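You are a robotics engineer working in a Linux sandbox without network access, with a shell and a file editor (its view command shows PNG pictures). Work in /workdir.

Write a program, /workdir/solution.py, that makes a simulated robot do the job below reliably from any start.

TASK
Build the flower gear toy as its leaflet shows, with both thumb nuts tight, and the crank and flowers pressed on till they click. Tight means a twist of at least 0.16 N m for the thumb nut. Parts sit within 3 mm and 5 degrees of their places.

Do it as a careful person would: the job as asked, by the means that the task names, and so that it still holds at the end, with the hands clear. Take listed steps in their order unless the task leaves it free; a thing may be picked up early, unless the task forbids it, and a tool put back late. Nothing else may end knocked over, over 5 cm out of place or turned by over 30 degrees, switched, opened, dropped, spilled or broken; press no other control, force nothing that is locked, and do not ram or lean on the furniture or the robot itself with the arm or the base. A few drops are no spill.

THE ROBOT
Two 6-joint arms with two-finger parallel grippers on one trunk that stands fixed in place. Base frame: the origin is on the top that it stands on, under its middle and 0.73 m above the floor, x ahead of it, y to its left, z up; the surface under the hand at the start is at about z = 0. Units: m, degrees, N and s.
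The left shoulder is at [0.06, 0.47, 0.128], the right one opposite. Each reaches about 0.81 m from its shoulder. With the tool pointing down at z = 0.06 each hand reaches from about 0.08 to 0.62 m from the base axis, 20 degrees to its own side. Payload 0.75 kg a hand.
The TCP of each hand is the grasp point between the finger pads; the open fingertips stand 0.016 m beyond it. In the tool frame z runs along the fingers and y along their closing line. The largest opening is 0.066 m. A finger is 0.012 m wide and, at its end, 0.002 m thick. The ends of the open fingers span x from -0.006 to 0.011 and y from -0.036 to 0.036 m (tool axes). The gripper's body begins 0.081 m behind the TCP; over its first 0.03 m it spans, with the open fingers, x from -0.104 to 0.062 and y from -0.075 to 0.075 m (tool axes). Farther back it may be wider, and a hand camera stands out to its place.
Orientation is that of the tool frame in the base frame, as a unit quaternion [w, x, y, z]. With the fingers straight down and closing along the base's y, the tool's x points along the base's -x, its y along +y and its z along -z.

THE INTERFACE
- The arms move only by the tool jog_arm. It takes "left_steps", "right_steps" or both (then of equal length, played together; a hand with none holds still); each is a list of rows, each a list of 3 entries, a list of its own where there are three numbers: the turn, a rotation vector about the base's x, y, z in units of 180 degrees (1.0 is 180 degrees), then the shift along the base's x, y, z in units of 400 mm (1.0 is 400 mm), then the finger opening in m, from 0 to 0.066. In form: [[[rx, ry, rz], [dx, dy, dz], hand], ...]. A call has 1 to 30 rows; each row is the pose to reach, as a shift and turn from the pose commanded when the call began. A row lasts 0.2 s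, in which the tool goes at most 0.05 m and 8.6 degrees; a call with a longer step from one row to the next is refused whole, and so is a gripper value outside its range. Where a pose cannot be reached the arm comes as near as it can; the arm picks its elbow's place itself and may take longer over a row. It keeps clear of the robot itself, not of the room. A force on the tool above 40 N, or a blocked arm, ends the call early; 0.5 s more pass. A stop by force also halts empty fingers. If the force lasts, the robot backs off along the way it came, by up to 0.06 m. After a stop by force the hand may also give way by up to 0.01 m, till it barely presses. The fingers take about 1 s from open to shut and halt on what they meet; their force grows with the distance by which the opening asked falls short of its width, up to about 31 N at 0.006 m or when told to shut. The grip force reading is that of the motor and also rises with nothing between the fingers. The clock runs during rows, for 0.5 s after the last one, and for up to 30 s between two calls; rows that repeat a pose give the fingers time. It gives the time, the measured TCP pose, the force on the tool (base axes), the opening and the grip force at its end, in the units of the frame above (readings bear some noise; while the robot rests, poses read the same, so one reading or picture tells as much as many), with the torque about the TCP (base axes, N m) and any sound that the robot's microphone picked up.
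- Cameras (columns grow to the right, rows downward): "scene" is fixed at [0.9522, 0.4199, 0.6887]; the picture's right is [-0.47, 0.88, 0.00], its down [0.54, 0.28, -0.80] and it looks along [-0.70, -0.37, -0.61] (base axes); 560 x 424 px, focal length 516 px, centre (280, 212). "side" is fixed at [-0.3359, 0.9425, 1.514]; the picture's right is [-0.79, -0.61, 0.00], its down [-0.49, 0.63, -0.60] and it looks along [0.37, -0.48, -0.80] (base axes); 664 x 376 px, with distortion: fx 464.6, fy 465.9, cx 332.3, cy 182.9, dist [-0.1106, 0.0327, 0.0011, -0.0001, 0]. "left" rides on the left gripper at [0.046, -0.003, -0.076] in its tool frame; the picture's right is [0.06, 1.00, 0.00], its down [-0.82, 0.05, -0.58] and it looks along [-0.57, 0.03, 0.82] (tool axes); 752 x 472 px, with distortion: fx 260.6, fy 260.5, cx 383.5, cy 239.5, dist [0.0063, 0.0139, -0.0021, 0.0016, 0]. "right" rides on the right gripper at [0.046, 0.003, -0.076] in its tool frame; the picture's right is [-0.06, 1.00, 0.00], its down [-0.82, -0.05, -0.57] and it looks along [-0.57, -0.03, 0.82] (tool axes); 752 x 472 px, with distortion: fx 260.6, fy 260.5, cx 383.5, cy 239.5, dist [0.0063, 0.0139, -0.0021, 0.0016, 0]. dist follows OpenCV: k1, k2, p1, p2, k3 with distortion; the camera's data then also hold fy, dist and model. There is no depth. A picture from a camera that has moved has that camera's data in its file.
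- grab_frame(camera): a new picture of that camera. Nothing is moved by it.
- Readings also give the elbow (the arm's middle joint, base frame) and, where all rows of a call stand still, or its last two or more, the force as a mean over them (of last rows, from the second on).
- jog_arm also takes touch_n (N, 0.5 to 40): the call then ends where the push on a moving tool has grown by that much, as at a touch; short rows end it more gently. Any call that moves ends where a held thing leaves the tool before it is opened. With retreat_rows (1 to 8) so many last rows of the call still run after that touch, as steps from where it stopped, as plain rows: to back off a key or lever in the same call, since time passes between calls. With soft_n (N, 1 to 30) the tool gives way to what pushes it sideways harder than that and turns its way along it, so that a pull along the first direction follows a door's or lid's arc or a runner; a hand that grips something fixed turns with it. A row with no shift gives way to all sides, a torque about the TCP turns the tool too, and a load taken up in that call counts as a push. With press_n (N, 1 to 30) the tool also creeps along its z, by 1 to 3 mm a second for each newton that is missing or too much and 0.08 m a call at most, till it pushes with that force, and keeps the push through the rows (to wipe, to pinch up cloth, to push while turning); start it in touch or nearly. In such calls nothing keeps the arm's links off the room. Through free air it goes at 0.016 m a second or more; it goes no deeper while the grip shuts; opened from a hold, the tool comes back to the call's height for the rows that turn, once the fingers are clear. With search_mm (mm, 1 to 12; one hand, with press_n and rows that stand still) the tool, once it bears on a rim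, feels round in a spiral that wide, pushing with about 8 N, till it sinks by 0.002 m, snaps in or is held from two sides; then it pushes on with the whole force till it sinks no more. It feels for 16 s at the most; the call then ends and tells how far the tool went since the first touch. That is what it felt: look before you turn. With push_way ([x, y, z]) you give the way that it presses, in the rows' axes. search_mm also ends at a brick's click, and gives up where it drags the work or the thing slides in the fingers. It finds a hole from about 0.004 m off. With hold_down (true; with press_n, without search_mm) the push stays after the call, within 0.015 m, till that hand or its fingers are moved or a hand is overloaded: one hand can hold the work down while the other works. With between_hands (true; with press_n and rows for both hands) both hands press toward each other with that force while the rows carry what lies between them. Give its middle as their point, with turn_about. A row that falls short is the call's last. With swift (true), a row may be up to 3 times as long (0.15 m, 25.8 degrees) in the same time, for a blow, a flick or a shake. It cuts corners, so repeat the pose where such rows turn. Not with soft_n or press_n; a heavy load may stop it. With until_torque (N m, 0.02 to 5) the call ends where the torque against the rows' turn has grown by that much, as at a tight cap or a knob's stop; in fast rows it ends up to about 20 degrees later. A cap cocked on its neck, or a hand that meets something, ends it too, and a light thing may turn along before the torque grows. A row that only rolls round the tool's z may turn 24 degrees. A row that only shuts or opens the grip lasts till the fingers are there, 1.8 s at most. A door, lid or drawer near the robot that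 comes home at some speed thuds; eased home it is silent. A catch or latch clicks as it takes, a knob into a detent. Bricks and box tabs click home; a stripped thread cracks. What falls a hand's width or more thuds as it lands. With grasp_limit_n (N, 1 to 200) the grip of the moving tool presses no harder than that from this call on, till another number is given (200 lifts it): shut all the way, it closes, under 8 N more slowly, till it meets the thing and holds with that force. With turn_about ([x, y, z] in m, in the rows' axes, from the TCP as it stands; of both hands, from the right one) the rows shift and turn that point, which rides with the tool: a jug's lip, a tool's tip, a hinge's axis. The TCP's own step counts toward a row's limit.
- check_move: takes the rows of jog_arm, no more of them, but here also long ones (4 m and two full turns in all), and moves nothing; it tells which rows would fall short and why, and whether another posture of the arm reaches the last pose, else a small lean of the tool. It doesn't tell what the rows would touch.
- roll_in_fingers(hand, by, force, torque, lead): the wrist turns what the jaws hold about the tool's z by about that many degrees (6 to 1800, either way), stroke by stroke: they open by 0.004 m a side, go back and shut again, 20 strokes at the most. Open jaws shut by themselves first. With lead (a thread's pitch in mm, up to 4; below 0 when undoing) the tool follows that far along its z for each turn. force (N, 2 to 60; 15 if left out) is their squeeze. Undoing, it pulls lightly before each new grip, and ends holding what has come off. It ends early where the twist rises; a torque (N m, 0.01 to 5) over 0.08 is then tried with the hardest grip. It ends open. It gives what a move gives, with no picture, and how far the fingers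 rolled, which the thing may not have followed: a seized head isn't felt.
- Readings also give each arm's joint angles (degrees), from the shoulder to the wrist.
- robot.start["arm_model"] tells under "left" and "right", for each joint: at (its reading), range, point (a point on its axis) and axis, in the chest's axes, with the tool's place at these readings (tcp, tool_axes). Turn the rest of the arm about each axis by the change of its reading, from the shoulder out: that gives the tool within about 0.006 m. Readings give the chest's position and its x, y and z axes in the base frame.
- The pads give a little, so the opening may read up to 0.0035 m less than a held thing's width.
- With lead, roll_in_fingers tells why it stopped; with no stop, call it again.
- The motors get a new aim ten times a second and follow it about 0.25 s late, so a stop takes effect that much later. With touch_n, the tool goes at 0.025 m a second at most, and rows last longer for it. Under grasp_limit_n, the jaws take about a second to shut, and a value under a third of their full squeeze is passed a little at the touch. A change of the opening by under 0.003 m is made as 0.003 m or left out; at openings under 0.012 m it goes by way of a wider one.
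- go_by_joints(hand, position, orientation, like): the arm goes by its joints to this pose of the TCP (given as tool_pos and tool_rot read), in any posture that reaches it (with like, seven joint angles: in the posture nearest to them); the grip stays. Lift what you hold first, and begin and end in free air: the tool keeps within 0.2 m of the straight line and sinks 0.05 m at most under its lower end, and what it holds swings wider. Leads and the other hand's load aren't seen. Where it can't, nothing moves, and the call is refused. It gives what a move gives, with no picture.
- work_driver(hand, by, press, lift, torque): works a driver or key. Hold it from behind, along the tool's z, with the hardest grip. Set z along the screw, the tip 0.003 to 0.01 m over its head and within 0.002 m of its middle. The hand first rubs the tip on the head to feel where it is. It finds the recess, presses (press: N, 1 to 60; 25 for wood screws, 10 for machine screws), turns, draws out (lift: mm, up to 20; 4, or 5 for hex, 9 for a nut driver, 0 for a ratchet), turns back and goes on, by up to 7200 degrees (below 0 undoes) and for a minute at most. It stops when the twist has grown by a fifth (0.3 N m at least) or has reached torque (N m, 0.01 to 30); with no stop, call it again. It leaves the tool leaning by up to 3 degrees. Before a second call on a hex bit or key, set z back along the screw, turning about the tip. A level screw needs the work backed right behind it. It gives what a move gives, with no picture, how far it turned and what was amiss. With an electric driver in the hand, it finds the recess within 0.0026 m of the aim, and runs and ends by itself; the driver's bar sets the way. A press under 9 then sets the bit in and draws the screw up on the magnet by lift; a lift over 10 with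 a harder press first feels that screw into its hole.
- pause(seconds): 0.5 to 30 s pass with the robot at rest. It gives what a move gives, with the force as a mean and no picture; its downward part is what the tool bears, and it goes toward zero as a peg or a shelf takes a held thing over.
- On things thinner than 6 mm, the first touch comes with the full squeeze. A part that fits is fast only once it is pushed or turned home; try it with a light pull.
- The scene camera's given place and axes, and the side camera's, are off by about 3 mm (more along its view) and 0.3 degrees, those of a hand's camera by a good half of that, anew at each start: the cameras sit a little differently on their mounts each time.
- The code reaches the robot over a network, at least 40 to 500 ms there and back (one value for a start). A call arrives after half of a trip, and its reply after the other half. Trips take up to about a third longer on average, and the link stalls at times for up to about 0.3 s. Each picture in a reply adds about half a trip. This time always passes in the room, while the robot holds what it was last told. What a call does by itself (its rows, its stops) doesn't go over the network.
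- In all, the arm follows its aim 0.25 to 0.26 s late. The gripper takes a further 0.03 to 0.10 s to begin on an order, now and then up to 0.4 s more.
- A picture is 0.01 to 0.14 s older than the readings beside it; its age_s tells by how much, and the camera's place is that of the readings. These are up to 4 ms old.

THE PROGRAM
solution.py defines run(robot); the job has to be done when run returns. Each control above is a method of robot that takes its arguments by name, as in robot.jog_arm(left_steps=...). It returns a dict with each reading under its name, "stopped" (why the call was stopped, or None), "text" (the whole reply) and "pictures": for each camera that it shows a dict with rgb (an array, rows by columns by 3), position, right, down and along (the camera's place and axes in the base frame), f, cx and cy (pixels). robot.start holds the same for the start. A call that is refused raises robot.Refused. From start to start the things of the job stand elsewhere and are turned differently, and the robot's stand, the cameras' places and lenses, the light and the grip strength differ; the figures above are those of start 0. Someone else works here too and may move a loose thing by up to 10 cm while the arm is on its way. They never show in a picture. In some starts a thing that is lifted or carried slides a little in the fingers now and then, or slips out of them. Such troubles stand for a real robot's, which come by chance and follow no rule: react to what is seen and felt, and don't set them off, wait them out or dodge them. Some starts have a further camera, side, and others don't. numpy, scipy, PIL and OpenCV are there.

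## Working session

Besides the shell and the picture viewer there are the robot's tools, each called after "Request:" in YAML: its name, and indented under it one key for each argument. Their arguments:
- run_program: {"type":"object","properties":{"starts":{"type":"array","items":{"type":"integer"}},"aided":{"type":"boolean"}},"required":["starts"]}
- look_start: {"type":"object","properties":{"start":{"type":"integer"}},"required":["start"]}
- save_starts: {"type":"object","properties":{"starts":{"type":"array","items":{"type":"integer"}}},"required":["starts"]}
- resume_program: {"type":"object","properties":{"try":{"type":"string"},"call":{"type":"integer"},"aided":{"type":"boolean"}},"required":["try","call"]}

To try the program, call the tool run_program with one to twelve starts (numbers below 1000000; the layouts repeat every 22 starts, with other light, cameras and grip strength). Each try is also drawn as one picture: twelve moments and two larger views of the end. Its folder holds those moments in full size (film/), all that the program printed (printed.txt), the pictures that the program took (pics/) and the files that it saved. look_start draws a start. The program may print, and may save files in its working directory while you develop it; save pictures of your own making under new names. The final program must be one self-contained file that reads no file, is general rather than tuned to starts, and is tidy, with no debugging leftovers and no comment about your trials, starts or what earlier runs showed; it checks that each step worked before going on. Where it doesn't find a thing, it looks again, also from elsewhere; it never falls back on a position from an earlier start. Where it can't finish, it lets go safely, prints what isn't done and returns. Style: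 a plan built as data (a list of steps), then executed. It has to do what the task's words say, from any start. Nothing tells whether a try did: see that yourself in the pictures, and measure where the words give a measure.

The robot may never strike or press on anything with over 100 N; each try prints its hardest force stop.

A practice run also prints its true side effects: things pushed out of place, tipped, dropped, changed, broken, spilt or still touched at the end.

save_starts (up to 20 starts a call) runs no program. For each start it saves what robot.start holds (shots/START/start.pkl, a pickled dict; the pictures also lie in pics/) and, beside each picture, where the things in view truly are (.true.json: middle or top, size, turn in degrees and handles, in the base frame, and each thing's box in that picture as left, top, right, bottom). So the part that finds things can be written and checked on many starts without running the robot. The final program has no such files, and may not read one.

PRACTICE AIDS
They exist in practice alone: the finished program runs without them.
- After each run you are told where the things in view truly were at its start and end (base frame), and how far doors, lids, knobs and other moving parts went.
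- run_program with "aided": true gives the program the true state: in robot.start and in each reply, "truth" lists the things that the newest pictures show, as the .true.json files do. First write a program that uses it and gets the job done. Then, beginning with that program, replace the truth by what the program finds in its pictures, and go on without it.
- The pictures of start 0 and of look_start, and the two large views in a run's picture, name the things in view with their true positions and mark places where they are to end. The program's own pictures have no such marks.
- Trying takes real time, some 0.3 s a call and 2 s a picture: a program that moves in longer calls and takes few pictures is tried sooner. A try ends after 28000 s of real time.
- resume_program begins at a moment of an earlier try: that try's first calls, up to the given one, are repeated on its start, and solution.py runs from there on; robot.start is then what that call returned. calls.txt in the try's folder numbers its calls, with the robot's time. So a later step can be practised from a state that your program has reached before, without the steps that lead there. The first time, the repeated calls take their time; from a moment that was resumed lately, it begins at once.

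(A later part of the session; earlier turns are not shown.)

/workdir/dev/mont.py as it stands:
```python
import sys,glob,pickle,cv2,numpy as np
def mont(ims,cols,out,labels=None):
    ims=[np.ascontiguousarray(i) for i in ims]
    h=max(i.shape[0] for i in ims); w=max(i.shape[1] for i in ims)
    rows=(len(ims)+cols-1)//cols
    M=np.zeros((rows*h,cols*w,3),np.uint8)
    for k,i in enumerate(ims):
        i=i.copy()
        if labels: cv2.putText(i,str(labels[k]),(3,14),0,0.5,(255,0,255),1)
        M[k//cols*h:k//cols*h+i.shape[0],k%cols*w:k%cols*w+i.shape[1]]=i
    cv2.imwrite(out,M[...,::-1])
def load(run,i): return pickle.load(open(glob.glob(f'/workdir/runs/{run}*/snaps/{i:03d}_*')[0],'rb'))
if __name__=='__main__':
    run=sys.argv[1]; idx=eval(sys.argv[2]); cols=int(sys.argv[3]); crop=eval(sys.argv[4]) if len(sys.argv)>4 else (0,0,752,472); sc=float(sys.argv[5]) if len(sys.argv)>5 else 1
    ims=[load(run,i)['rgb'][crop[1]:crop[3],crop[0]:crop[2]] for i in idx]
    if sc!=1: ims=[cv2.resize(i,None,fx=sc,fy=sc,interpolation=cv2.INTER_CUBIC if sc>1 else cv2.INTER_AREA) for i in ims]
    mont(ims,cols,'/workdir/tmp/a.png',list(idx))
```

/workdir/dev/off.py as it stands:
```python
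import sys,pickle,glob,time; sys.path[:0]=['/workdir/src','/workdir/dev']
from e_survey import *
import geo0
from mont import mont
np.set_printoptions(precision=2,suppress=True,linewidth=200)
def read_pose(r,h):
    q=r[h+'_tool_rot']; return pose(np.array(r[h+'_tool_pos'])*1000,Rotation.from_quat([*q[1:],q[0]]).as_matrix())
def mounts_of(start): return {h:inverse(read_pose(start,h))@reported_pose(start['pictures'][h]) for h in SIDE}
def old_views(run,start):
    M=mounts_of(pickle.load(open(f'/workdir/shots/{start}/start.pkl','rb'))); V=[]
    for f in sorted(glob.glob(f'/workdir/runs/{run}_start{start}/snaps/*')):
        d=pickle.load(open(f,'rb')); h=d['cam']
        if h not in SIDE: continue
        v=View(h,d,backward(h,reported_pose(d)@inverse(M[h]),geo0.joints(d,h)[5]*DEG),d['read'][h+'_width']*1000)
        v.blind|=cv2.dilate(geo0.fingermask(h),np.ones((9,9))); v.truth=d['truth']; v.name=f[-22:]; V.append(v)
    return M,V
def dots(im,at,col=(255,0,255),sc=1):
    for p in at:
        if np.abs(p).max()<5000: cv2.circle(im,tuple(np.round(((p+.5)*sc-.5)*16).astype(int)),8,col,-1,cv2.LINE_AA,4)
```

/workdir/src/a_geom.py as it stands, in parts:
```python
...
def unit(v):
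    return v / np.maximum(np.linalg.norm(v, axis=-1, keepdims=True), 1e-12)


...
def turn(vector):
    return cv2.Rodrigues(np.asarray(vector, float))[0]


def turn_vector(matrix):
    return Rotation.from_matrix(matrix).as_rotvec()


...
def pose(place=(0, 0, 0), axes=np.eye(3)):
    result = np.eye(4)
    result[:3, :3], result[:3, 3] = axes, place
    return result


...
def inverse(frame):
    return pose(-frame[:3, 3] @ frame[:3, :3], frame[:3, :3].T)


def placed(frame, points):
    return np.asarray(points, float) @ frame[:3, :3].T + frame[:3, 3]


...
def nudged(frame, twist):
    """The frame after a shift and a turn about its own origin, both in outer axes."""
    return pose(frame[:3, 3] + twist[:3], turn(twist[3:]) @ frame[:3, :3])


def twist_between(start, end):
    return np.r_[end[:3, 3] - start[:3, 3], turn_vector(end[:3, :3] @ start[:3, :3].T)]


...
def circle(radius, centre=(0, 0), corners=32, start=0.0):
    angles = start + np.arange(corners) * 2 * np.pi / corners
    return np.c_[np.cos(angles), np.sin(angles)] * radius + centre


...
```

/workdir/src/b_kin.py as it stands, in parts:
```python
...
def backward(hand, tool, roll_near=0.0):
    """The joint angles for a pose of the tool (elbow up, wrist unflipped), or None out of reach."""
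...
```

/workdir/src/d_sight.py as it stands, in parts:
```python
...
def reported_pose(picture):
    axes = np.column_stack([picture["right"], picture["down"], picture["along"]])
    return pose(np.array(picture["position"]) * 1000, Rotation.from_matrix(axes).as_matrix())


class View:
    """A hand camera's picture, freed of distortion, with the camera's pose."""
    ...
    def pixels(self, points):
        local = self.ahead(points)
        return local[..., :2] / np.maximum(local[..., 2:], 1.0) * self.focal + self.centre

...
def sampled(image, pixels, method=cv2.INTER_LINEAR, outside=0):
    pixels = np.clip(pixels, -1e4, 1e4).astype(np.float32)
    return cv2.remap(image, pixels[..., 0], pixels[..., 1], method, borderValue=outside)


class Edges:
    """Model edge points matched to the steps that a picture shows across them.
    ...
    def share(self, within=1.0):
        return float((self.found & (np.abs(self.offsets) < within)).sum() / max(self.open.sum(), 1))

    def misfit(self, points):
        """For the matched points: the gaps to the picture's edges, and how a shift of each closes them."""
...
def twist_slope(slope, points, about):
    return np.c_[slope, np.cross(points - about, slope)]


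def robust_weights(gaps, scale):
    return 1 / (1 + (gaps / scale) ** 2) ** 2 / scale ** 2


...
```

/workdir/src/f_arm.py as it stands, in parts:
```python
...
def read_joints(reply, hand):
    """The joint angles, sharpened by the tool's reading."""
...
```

View /workdir/tmp/a.png

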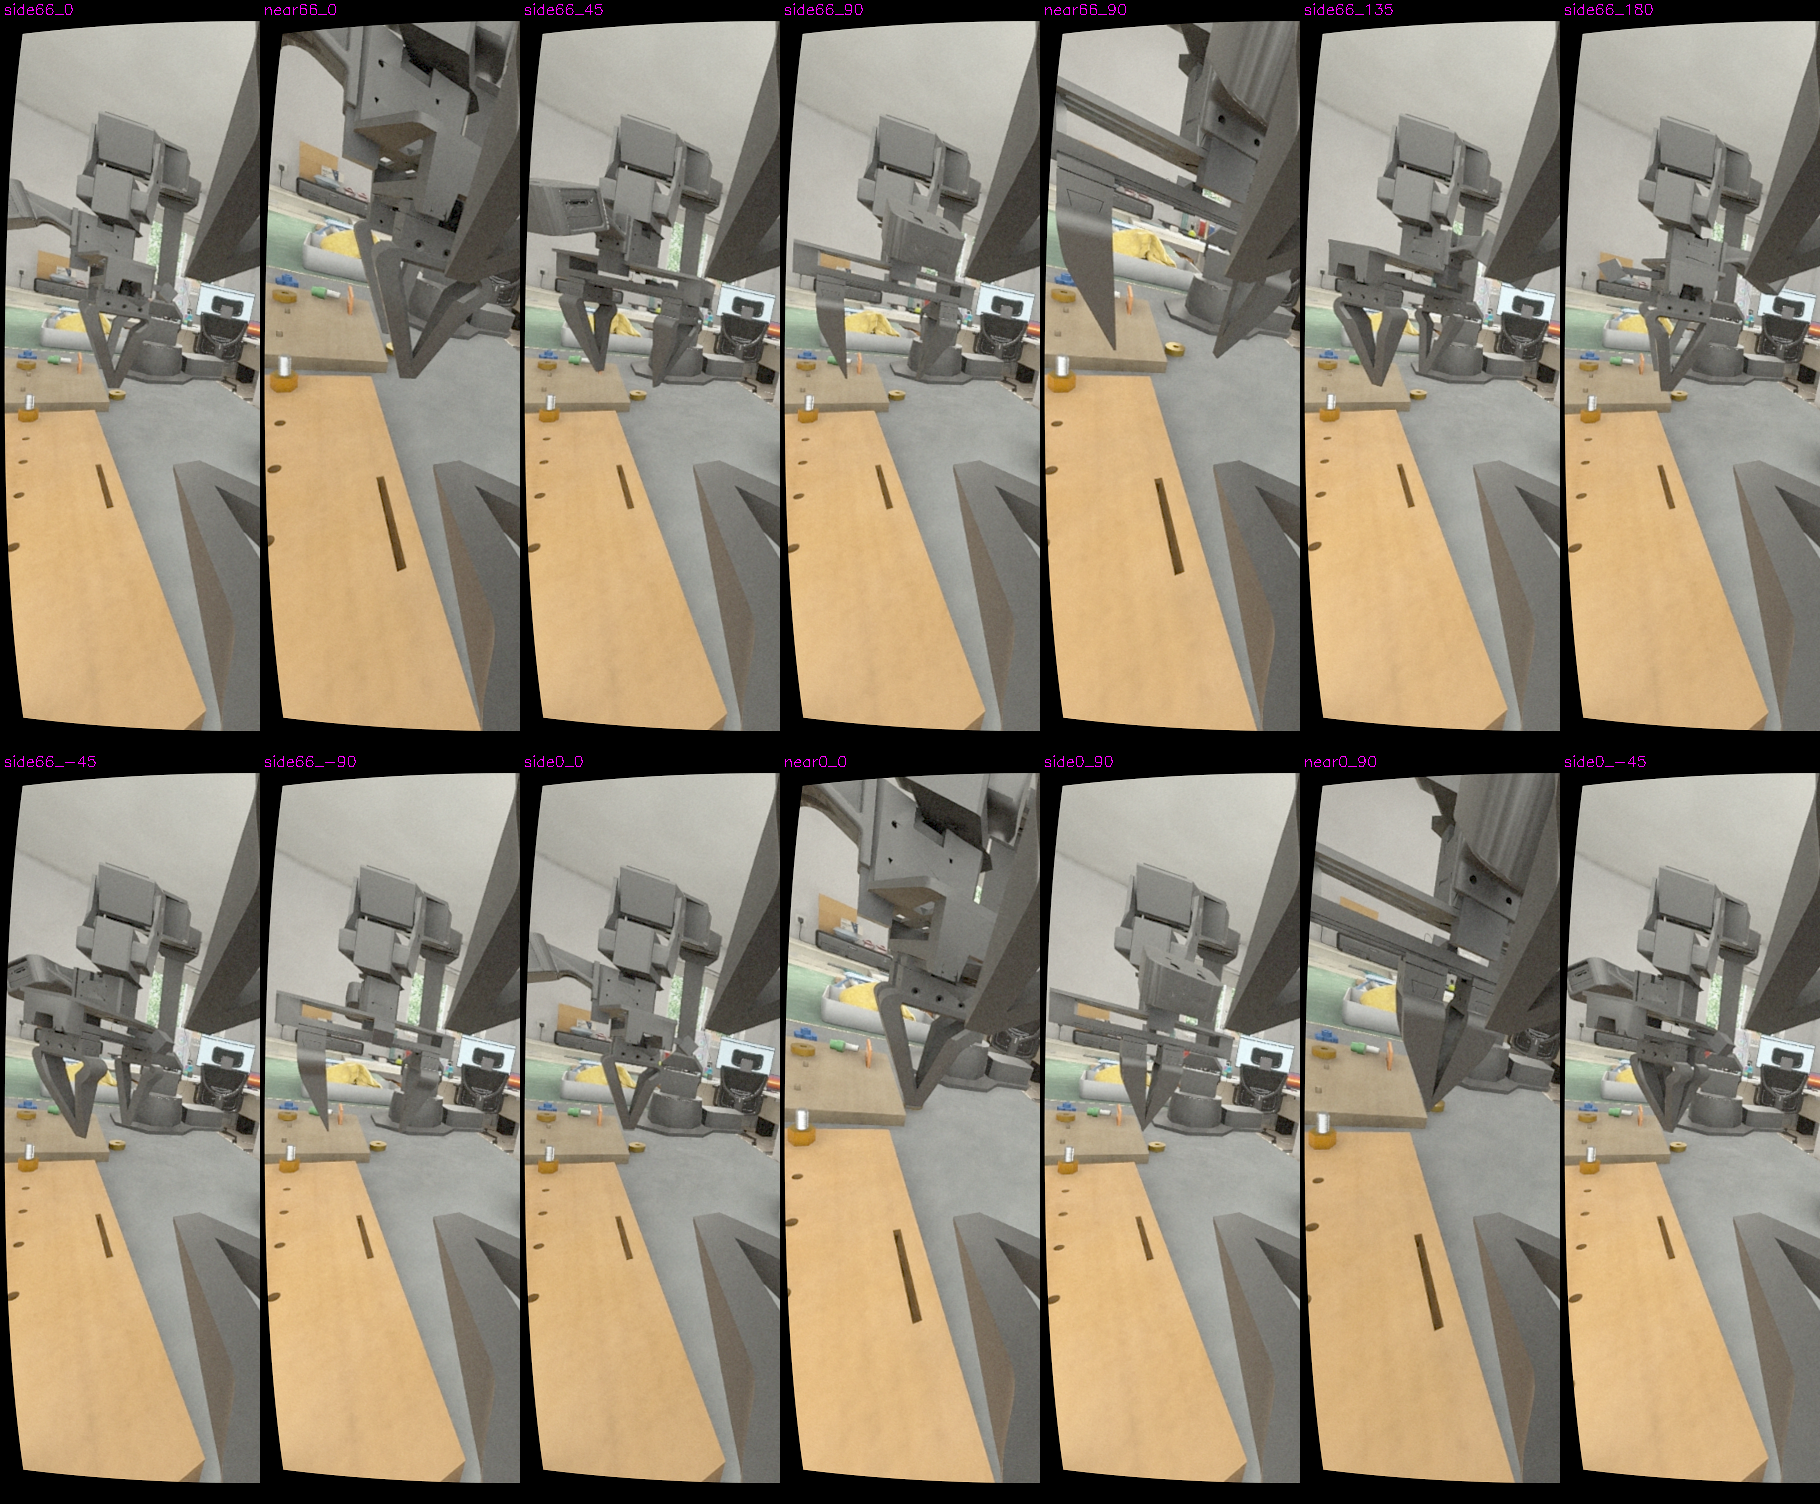

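```bash
cd /workdir; cat >> dev/off.py <<'E'
def plane(v,F,ex,ey,o,xr,yr,res,grid=10,gamma=1.0):
    ex,ey,o=map(np.array,(ex,ey,o))
    A,B=np.meshgrid(np.arange(xr[0],xr[1],res),np.arange(yr[1],yr[0],-res))
    im=sampled(v.rgb,v.pixels(placed(F,o+A[...,None]*ex+B[...,None]*ey)),cv2.INTER_CUBIC)
    im=np.ascontiguousarray(np.clip(255*(im/255.)**gamma,0,255).astype(np.uint8))
    for x in np.arange(np.ceil(xr[0]/grid)*grid,xr[1],grid):
        for y in np.arange(np.ceil(yr[0]/grid)*grid,yr[1],grid):
            p=(int(round((x-xr[0])/res)),int(round((yr[1]-y)/res))); cv2.circle(im,p,1,(255,0,0) if x==0 or y==0 else (0,255,255),-1)
            if x==0: cv2.putText(im,'%d'%y,(0,p[1]+4),0,0.4,(0,255,255))
    return im
E
cat > tmp/t6.py <<'E'
import sys; sys.path[:0]=['dev']
from off import *
L={l[0]:l for l in pickle.load(open('runs/010_start16/L.pkl','rb'))}
ims=[];lab=[]
for tag,ex,o in (('near66_0',X,[0,36,0]),('near0_0',X,[0,3,0]),('near66_90',Y,[-4,0,0]),('near0_90',Y,[-4,0,0])):
    _,v,T,W=L[tag]; print(tag,W,placed(inverse(T['right']),v.eye))
    ims.append(plane(v,T['right'],ex,-Z,o,(-55,55),(-22,75),0.125,5,0.6)); lab.append(tag)
mont(ims,2,'tmp/a.png',lab)
ims=[];lab=[]
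for tag,ex,o in (('side66_0',X,[0,20,0]),('side66_180',X,[0,-20,0]),('side66_90',Y,[-10,0,0]),('side66_-90',Y,[10,0,0])):
    _,v,T,W=L[tag]; print(tag,W,placed(inverse(T['right']),v.eye))
    ims.append(plane(v,T['right'],ex,-Z,o,(-120,120),(-22,260),0.4,10,0.6)); lab.append(tag)
mont(ims,2,'tmp/b.png',lab)
E
python3 tmp/t6.py
```

```text
near66_0 {'left': 66.0, 'right': 66.0} [-45.29 176.08 -71.9 ]
near0_0 {'left': 66.0, 'right': 0.0} [-43.15 177.6  -75.91]
near66_90 {'left': 66.0, 'right': 66.0} [-173.78  -43.83  -73.8 ]
near0_90 {'left': 66.0, 'right': 0.0} [-174.62  -41.45  -74.82]
side66_0 {'left': 66.0, 'right': 66.0} [-44.94 292.83 -73.03]
side66_180 {'left': 66.0, 'right': 66.0} [  42.7  -292.31  -76.42]
side66_90 {'left': 66.0, 'right': 66.0} [-292.57  -44.66  -77.45]
side66_-90 {'left': 66.0, 'right': 66.0} [292.    44.09 -75.39]
```

View /workdir/tmp/a.png

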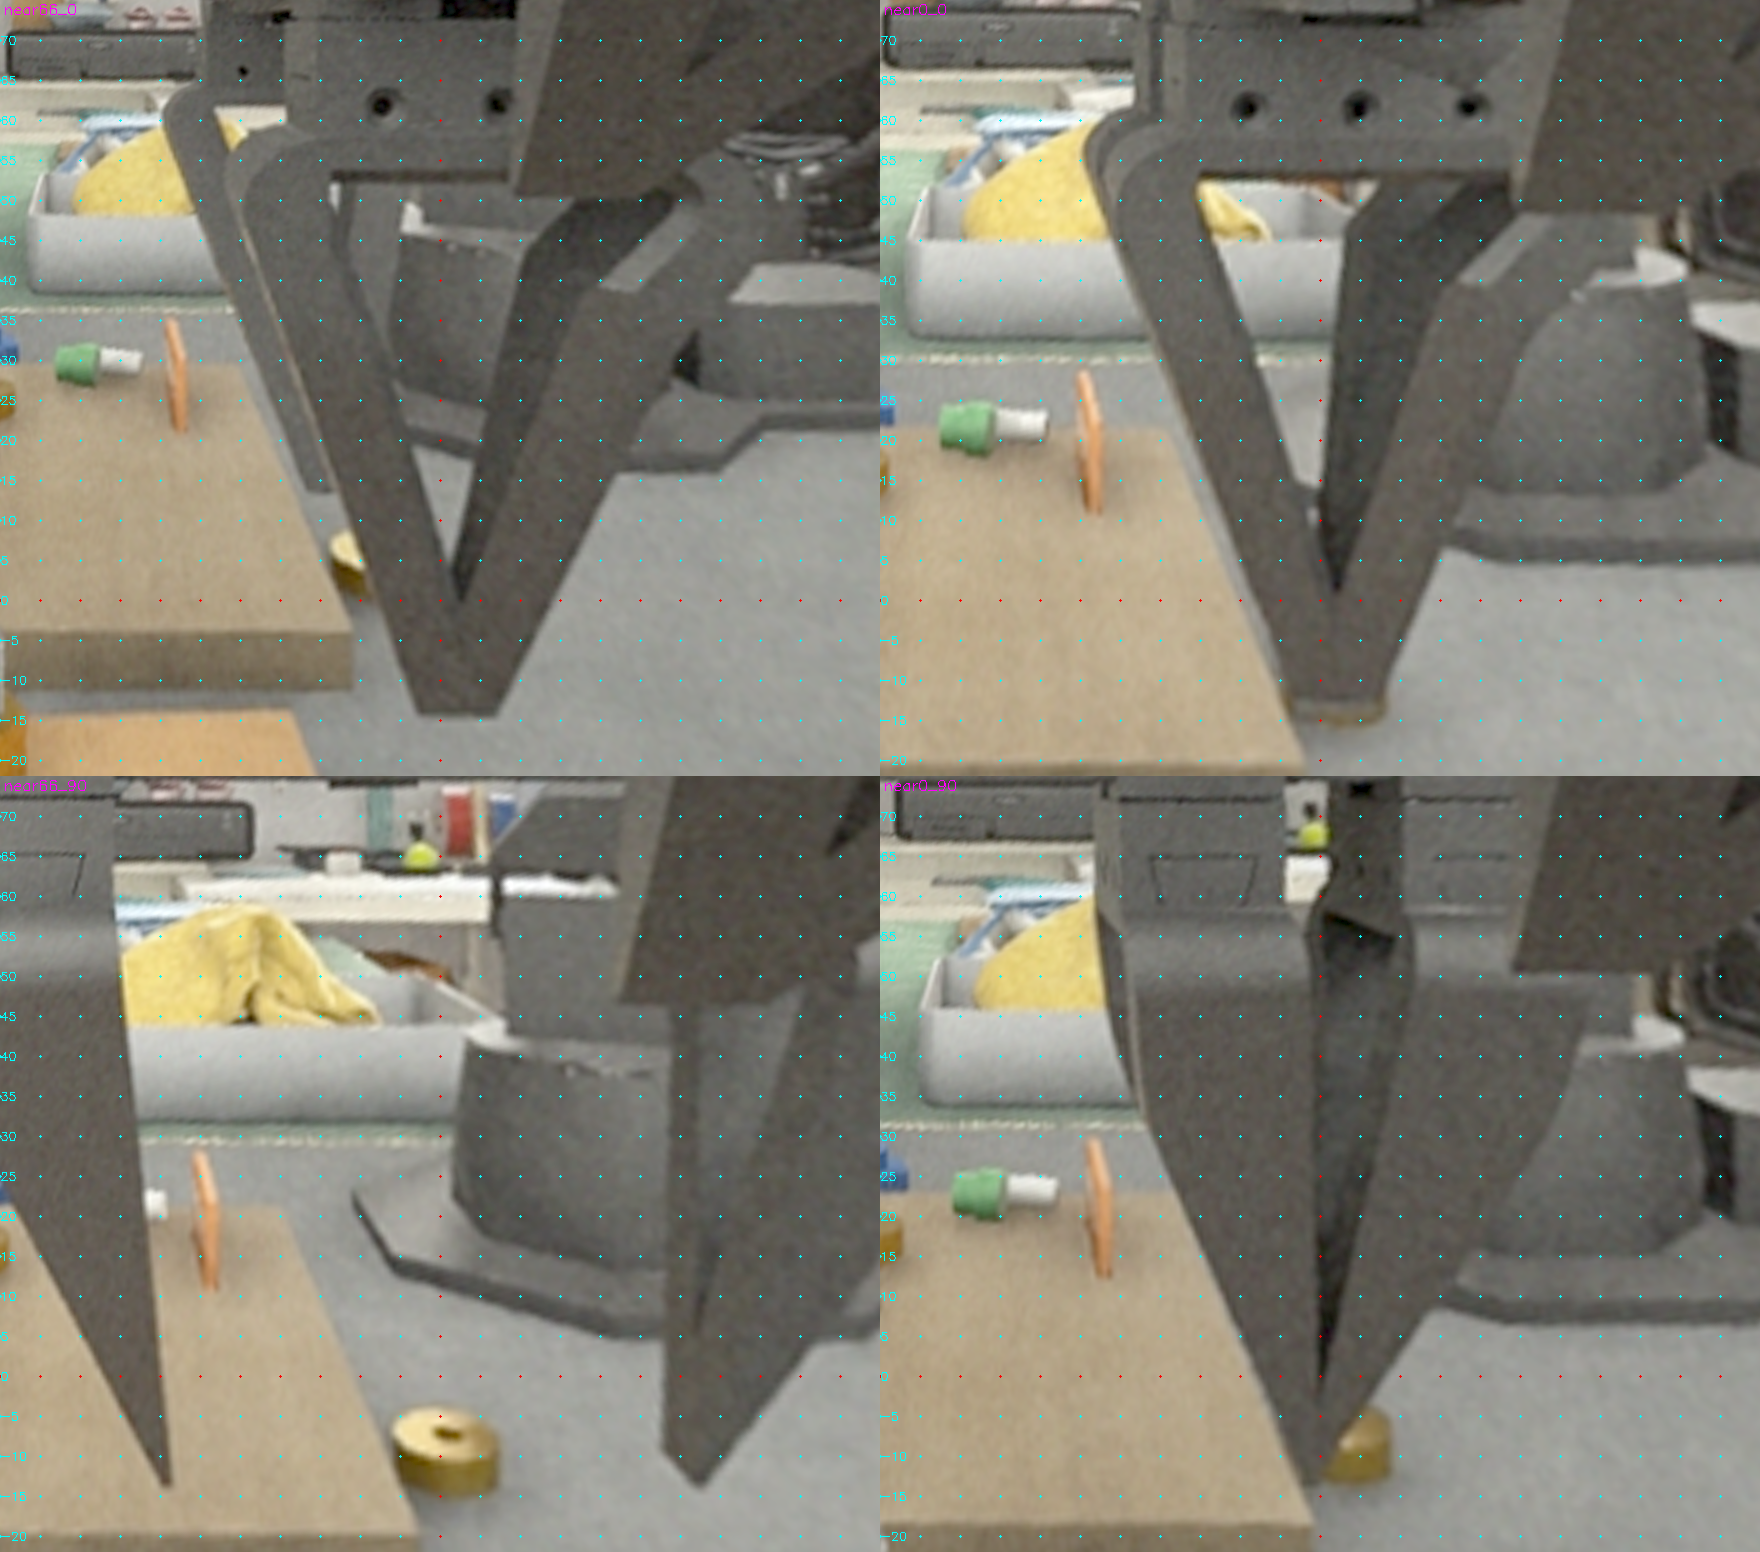

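View /workdir/tmp/b.png

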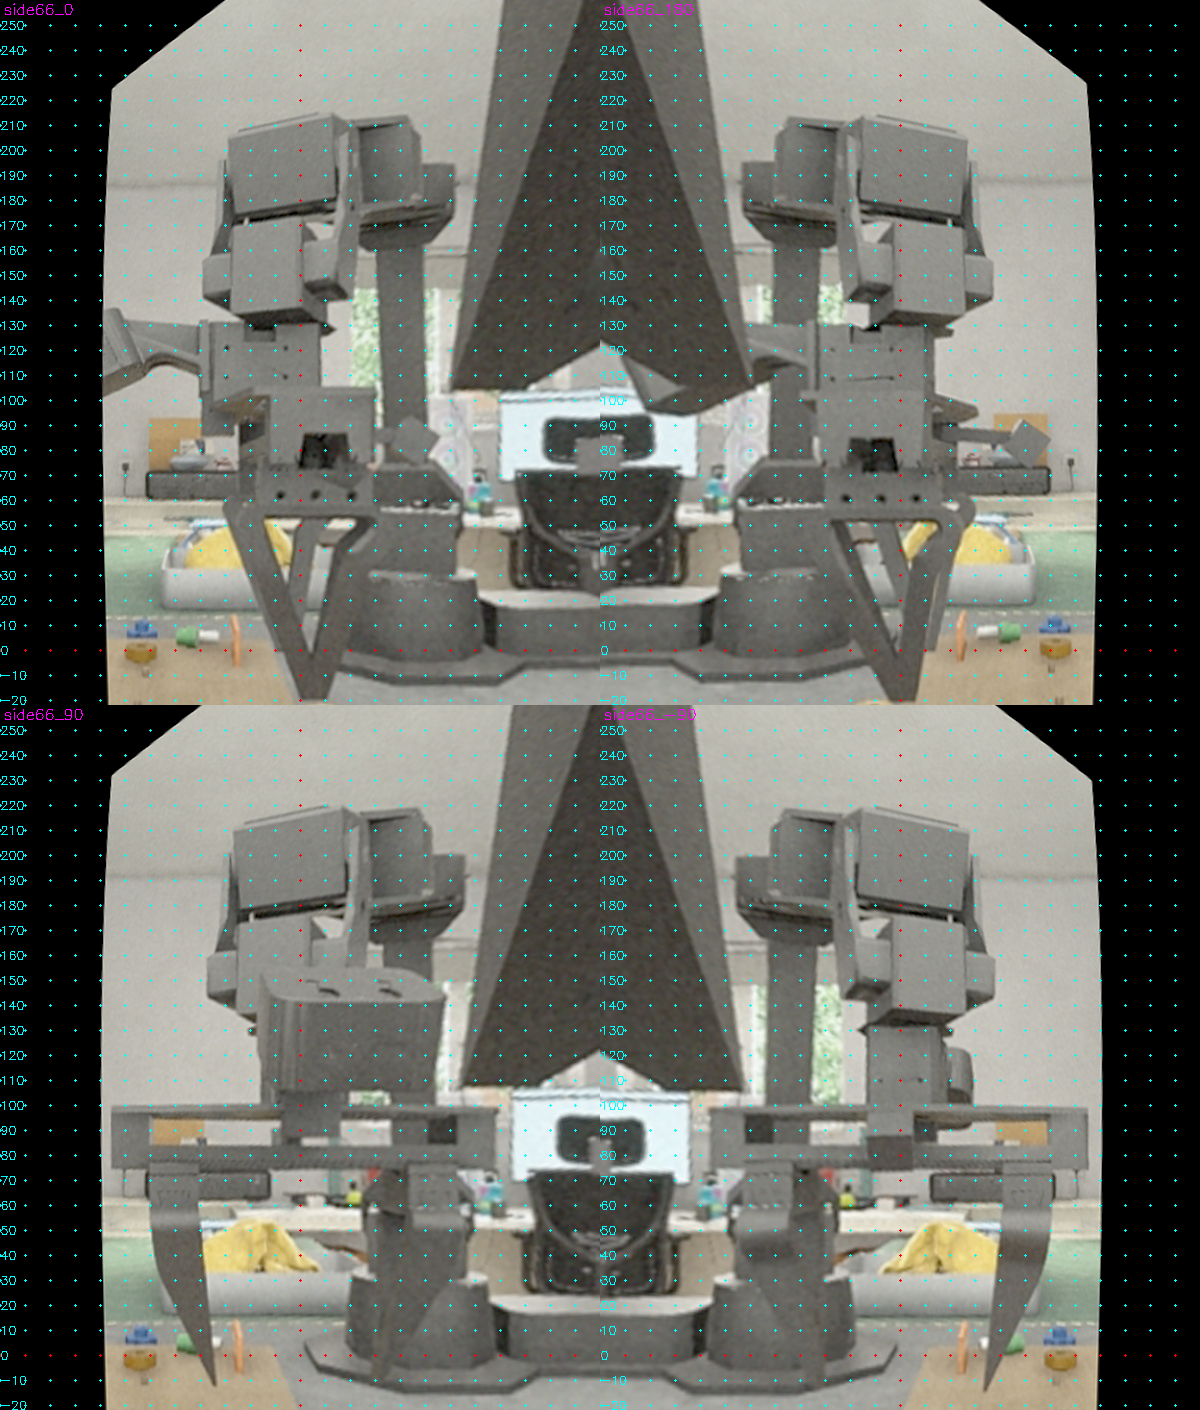

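```bash
cd /workdir; cat > tmp/t7.py <<'E'
import sys; sys.path[:0]=['dev']
from off import *
from scipy.optimize import least_squares
from scipy.sparse import lil_matrix
V=[]; keys={}
st={s:pickle.load(open(f'shots/{s}/start.pkl','rb')) for s in range(26)}
Ms=[mounts_of(d) for d in st.values()]
M={h:pose(np.mean([m[h][:3,3] for m in Ms],0),Rotation.from_matrix([m[h][:3,:3] for m in Ms]).mean().as_matrix()) for h in SIDE}
for h in SIDE: print(h,M[h][:3,3],turn_vector(M[h][:3,:3])/DEG,np.std([twist_between(M[h],m[h]) for m in Ms],0)*[1,1,1,57,57,57])
for s,d in st.items():
    for h in SIDE:
        v=View(h,d['pictures'][h],None,66.0); v.key=keys.setdefault((s,h),len(keys)); V.append(v)
for s in (12,16,18,23):
    for f in sorted(glob.glob(f'runs/009_start{s}/snaps/*fing*')):
        d=pickle.load(open(f,'rb')); h=d['cam']; w=d['read'][h+'_width']*1000
        if w<3: continue
        v=View(h,d,None,w); v.key=keys[s,h]; V.append(v)
g0=np.array([7.5,0.5,19.5,16.5, -2.5,0,-13.5,3, 0.,15.])
def model(g,w):
    t=np.linspace(0.08,1,14)[:,None]; P=[];W=[]
    for sg in (1,-1):
        for a,b,k in (([g[0],g[1],15],[g[2],g[3],-20],1),([g[4],g[5],15],[g[6],g[7],-20],-1),([-0.5,g[8],g[9]],[5.5,g[8],g[9]],1)):
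            a=(np.array(a)+[0,w/2,0])*[1,sg,1]; b=(np.array(b)+[0,w/2,0])*[1,sg,1]
            P.append(a+t*(b-a)); W.append(np.tile(unit(b-a)*k*sg,(len(t),1)))
    return np.concatenate(P),np.concatenate(W)
x=np.r_[g0,np.zeros(6*len(keys))]; sc=np.r_[[1.5]*3,[0.2*DEG]*3]
def setp(v,x): v.pose=nudged(M[v.hand],x[10+6*v.key:16+6*v.key]*sc)
for reach in (14,9,6,4,3,2,2):
    E=[]
    for v in V:
        setp(v,x); E.append(Edges(v,np.sqrt(np.maximum(v.smooth,1))*16,*model(x[:10],v.width),reach,least=6))
    for it in range(3):
        H=np.diag(np.r_[np.full(10,1e-2),np.ones(len(x)-10)]); b=-H@(x-np.r_[g0,0*x[10:]]); allg=[]
        for v,e in zip(V,E):
            setp(v,x); P,_=model(x[:10],v.width); gaps,sl,pts=e.misfit(P)
            J=np.zeros((len(gaps),len(x)))
            for k in range(10): J[:,k]=((model(x[:10]+np.eye(10)[k],v.width)[0]-P)[e.found]*sl).sum(1)
            J[:,10+6*v.key:16+6*v.key]=-twist_slope(sl,pts,v.eye)*sc
            W=J.T*robust_weights(gaps,reach/3); H+=W@J; b+=W@gaps; allg.append(gaps)
        x+=np.linalg.solve(H,b)
    print(reach,x[:10],np.median(np.abs(np.concatenate(allg))),np.mean([e.share() for e in E]))
m=x[10:].reshape(-1,6)*sc*[1,1,1,57,57,57]; print(m.mean(0),m.std(0)); print([ (k,m[i]) for k,i in keys.items() if k[0] in(1,2,5,16)])
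print(np.sqrt(np.diag(np.linalg.inv(H)))[:22])
ims=[]
for v in V[::9]+V[-4:]:
    setp(v,x); im=cv2.resize(v.rgb,None,fx=2,fy=2); dots(im,v.pixels(model(x[:10],v.width)[0]),sc=2); ims.append(im[300:700,400:1100])
mont(ims[:12],3,'tmp/a.png')
E
python3 tmp/t7.py
```

```text
left [ 46.23  -2.88 -77.04] [-28.05 -26.4   83.62] [0.38 0.4  0.24 0.06 0.08 0.06]
right [ 46.52   2.6  -77.03] [-26.81 -28.51  90.25] [0.43 0.39 0.24 0.05 0.08 0.06]
14 [  7.    11.85  19.6   -4.35  -2.03   0.15 -14.88   3.74  -0.01  15.26] 0.644159356466321 0.15977443609022554
9 [  5.11  11.78  21.49  -4.67  -1.89   0.02 -14.65   3.58   0.01  15.26] 0.2995298518539615 0.6134085213032583
6 [  5.4   11.57  21.06  -4.24  -1.83  -0.03 -14.56   3.52   0.02  15.25] 0.20608371733747438 0.7576754385964912
4 [  5.46  11.43  20.92  -4.16  -1.84  -0.02 -14.56   3.52   0.02  15.26] 0.17612982746221031 0.8375626566416039
3 [  5.54  11.3   20.81  -3.98  -1.84  -0.02 -14.59   3.54   0.01  15.24] 0.1515165054076381 0.8715538847117793
2 [  5.58  11.25  20.67  -3.67  -1.84  -0.02 -14.61   3.55   0.01  15.23] 0.12902674030023262 0.870144110275689
2 [  5.65  11.02  20.45  -3.    -1.85  -0.02 -14.61   3.55   0.01  15.22] 0.11970262657363209 0.8701441102756892
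[ 0.    0.38 -0.01 -0.03 -0.    0.01] [1.69 1.06 2.15 0.08 0.09 0.1 ]
[((1, 'left'), array([ 2.51, -0.02, -1.04, -0.08,  0.11, -0.09])), ((1, 'right'), array([ 0.47,  1.09, -0.62,  0.12, -0.08, -0.08])), ((2, 'left'), array([ 1.29,  0.18, -1.78,  0.01, -0.11, -0.09])), ((2, 'right'), array([-0.72,  0.05,  1.43, -0.1 ,  0.03,  0.  ])), ((5, 'left'), array([-0.51, -0.31, -1.79, -0.03,  0.06, -0.06])), ((5, 'right'), array([ 0.78,  0.95, -0.48,  0.01, -0.03,  0.03])), ((16, 'left'), array([-3.05,  1.24,  5.24, -0.03, -0.07,  0.03])), ((16, 'right'), array([-2.98,  1.69,  1.33,  0.11, -0.03,  0.11]))]
[0.23 0.1  0.23 0.1  0.25 0.05 0.24 0.04 0.02 0.22 0.18 0.2  0.17 0.7  0.71 0.5  0.2  0.21 0.18 0.71 0.82 0.6 ]
```

View /workdir/tmp/a.png

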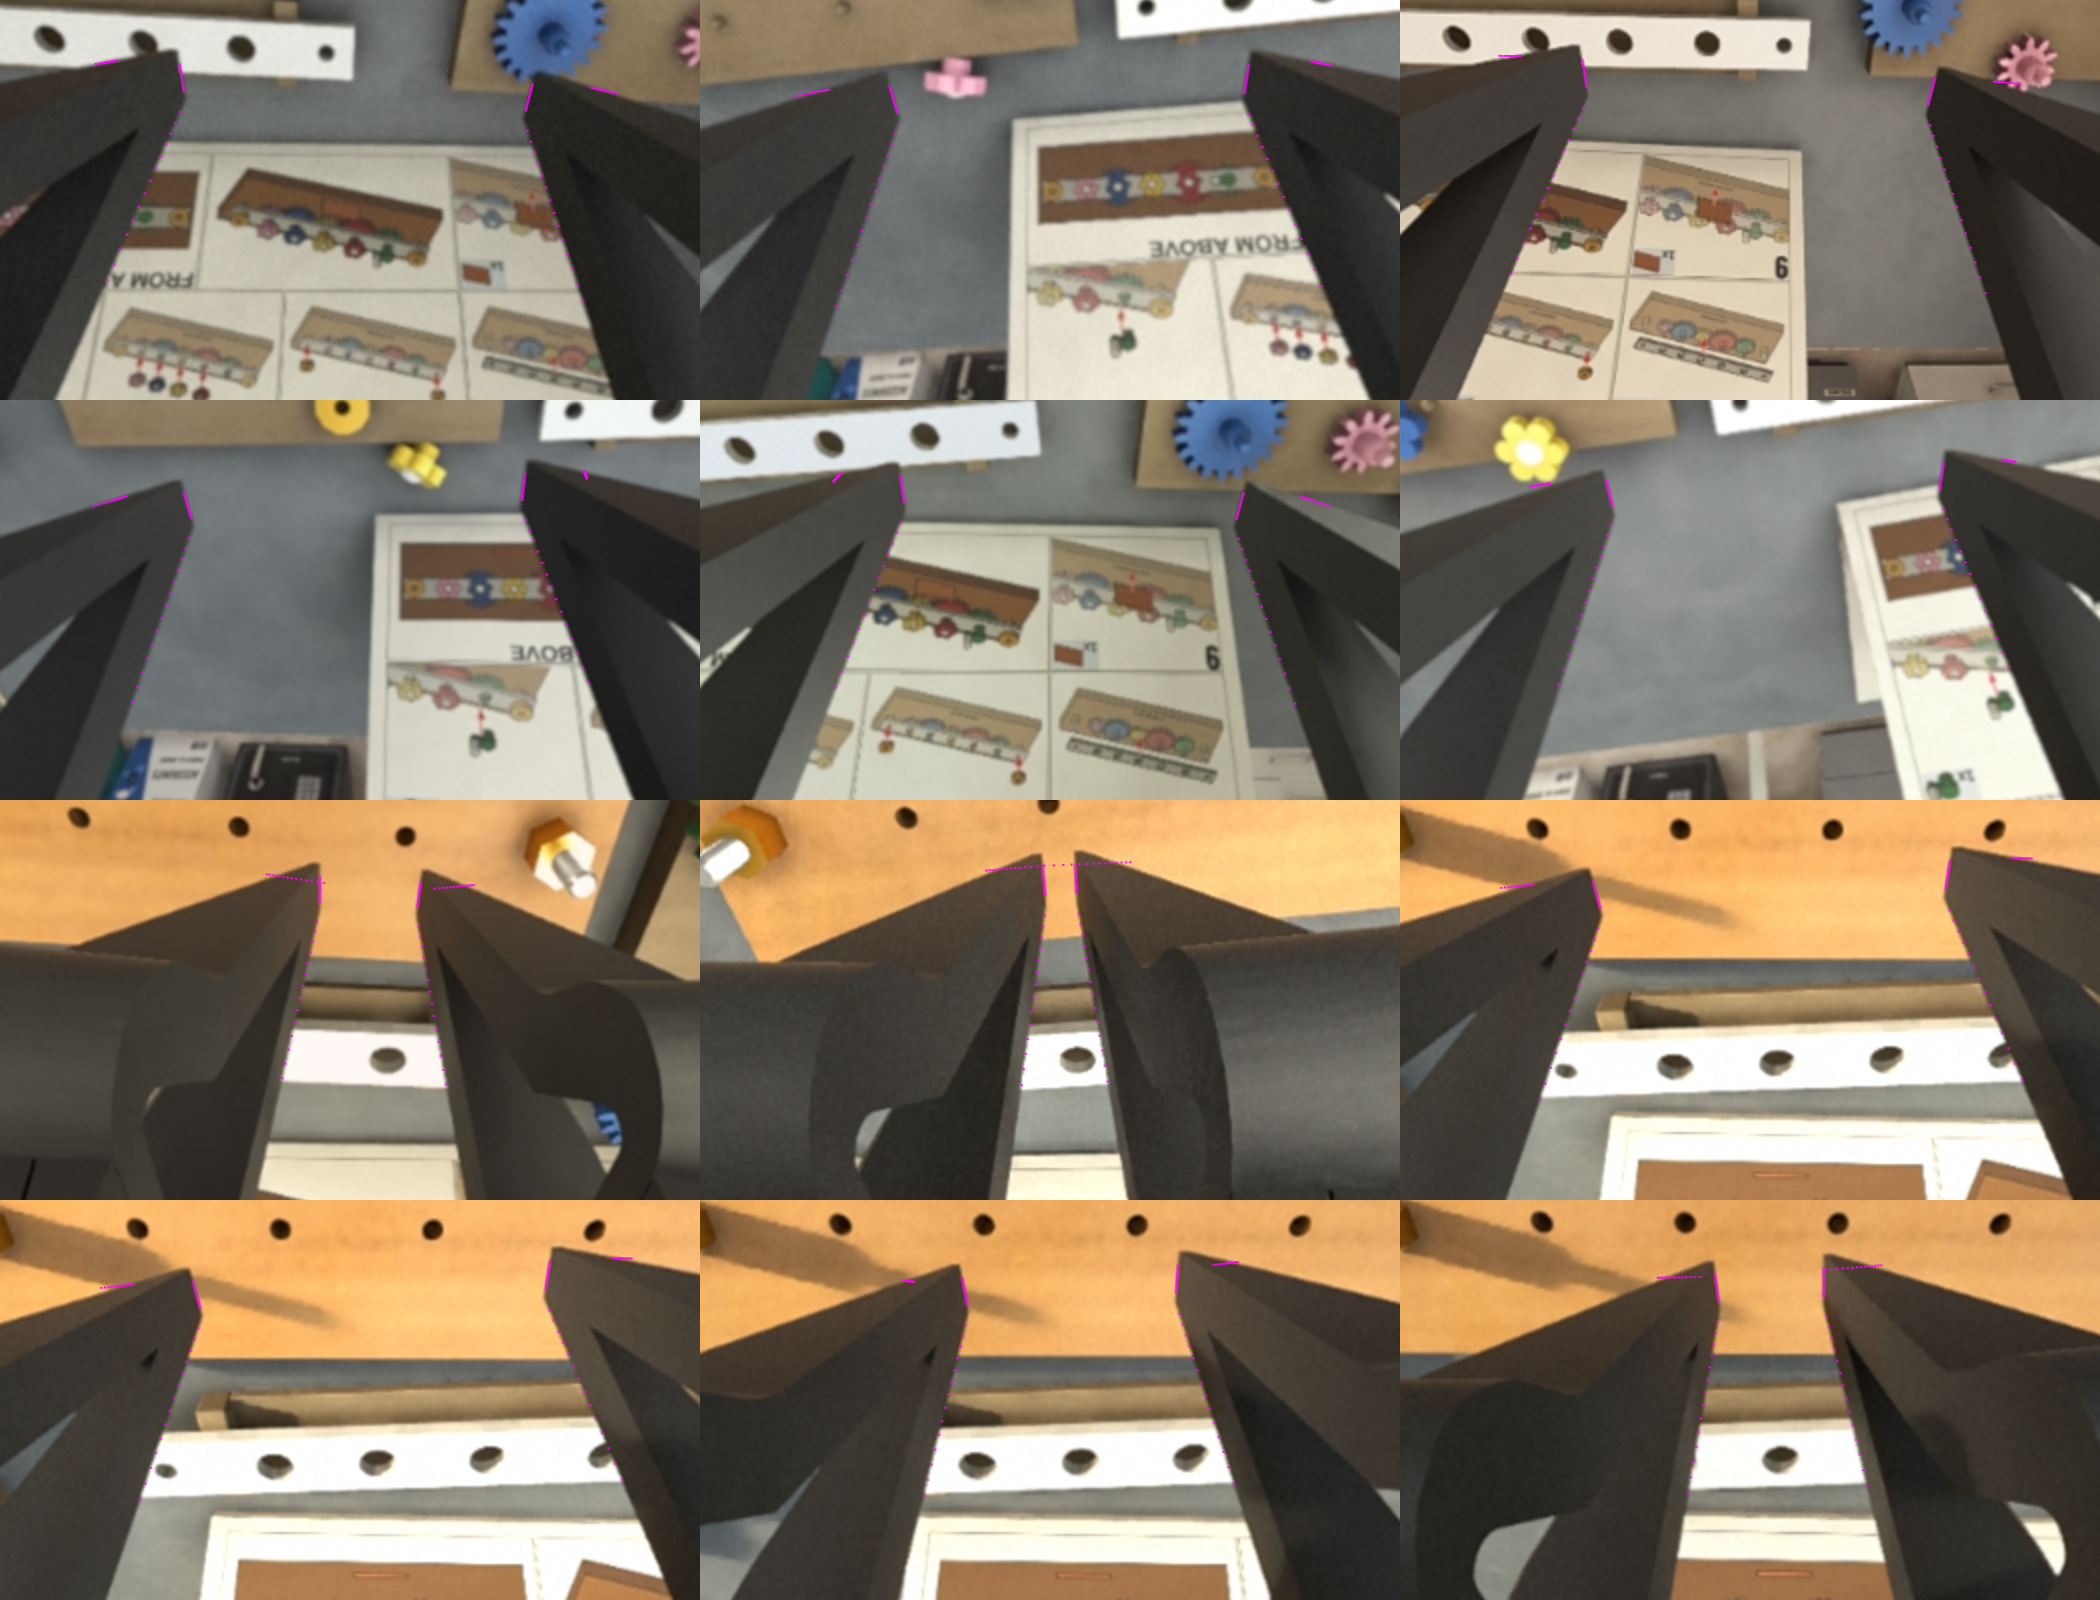

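```bash
cd /workdir; cat > tmp/t3.py <<'E'
import sys; sys.path[:0]=['dev']
from off import *
from f_arm import *
np.set_printoptions(precision=3)
Mm=pose([46.23,-2.88,-77.04],turn(np.array([-28.05,-26.4,83.62])*DEG))
S=[pickle.load(open(f,'rb')) for f in sorted(glob.glob('runs/006_start1/snaps/*left*'))]
Q=np.array([read_joints(d['read'],'left') for d in S])/DEG
C=np.array([backward('left',reported_pose(d)@inverse(Mm)) for d in S])/DEG
for j in range(6):
    st=np.arange(0.05,0.2,0.00001); a=np.abs(np.exp(2j*np.pi*Q[:,j][None]/st[:,None]).mean(1)); print(j,st[a.argmax()],a.max())
print((Q-C).std(0))
print(np.c_[Q-Q[40],C-Q[40]][40:62][:,[0,6,1,7,2,8,3,9,4,10,5,11]])
print(S[45]['read'].keys(), S[45].keys(), S[45]['age_s'])
E
python3 tmp/t3.py
```

```text
0 0.11507000000001992 0.28597442400193646
1 0.19587000000004468 0.3053284872203167
2 0.08796000000001163 0.3643616266453884
3 0.09483000000001374 0.37441975752298173
4 0.10087000000001559 0.30817246342157156
5 0.10001000000001531 0.3858147787500929
[0.034 0.044 0.068 0.049 0.057 0.051]
[[ 0.    -0.059  0.     0.035  0.    -0.087  0.     0.041  0.    -0.067  0.     0.008]
 [-0.152 -0.204 -0.021  0.061 -0.106 -0.189  0.061  0.107  0.074 -0.069 -0.089 -0.139]
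 [-0.198 -0.221 -0.032 -0.005 -0.312 -0.358  0.108  0.115  0.037 -0.044 -0.123 -0.159]
 [-0.224 -0.243 -0.025 -0.012 -0.363 -0.389  0.125  0.129  0.071 -0.035 -0.197 -0.214]
 [-0.219 -0.238 -0.036 -0.008 -0.379 -0.415  0.126  0.13   0.076 -0.023 -0.197 -0.206]
 [-0.21  -0.244 -0.046 -0.022 -0.38  -0.414  0.105  0.132  0.081 -0.019 -0.131 -0.151]
 [-0.201 -0.242 -0.05  -0.001 -0.375 -0.488  0.108  0.121  0.084  0.027 -0.128 -0.132]
 [-0.107 -0.122 -0.079 -0.026 -0.373 -0.471  0.122  0.114  0.109  0.037 -0.036  0.039]
 [ 0.155  0.125 -0.078 -0.083 -0.372 -0.383  0.078  0.122  0.123 -0.003  0.254  0.285]
 [ 0.214  0.206 -0.09  -0.03  -0.339 -0.423  0.034  0.044  0.134  0.027  0.394  0.445]
 [ 0.436  0.406 -0.106 -0.077 -0.289 -0.33  -0.021 -0.006  0.118  0.042  0.569  0.611]
 [ 0.49   0.442 -0.13  -0.101 -0.027 -0.066 -0.069 -0.038  0.083  0.008  0.715  0.703]
 [ 0.565  0.543 -0.205 -0.129  0.141  0.059 -0.078 -0.071  0.104 -0.002  0.767  0.826]
 [ 0.71   0.711 -0.193 -0.159  0.147  0.084 -0.157 -0.155  0.104 -0.008  0.963  1.051]
 [ 0.848  0.784 -0.197 -0.172  0.328  0.25  -0.245 -0.185  0.111  0.005  1.168  1.151]
 [ 0.844  0.792 -0.214 -0.197  0.336  0.287 -0.246 -0.194  0.122 -0.011  1.166  1.156]
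 [ 0.852  0.799 -0.253 -0.23   0.392  0.317 -0.245 -0.198  0.083 -0.015  1.17   1.162]
 [ 0.835  0.792 -0.289 -0.245  0.408  0.318 -0.207 -0.198  0.069 -0.017  1.086  1.051]
 [ 0.712  0.647 -0.347 -0.24   0.425  0.288 -0.208 -0.207  0.068 -0.002  0.871  0.867]
 [ 0.709  0.647 -0.341 -0.266  0.375  0.287 -0.187 -0.214  0.104 -0.002  0.908  0.878]
 [ 0.477  0.454 -0.318 -0.277  0.328  0.24  -0.203 -0.18   0.103  0.011  0.592  0.624]
 [ 0.473  0.447 -0.334 -0.283  0.304  0.207 -0.206 -0.175  0.11   0.012  0.589  0.616]]
dict_keys(['stopped', 't', 'left_tool_pos', 'left_tool_rot', 'left_force', 'left_moment', 'left_width', 'left_finger_force', 'left_joint angles', 'left_elbow', 'right_tool_pos', 'right_tool_rot', 'right_force', 'right_moment', 'right_width', 'right_finger_force', 'right_joint angles', 'right_elbow', "left joints allow a turn about the tool's z of", 'chest position', 'chest axes']) dict_keys(['position', 'right', 'down', 'along', 'f', 'cx', 'cy', 'fy', 'dist', 'model', 'age_s', 'rgb', 'cam', 'read', 'truth', 'cmd']) 0.104
```

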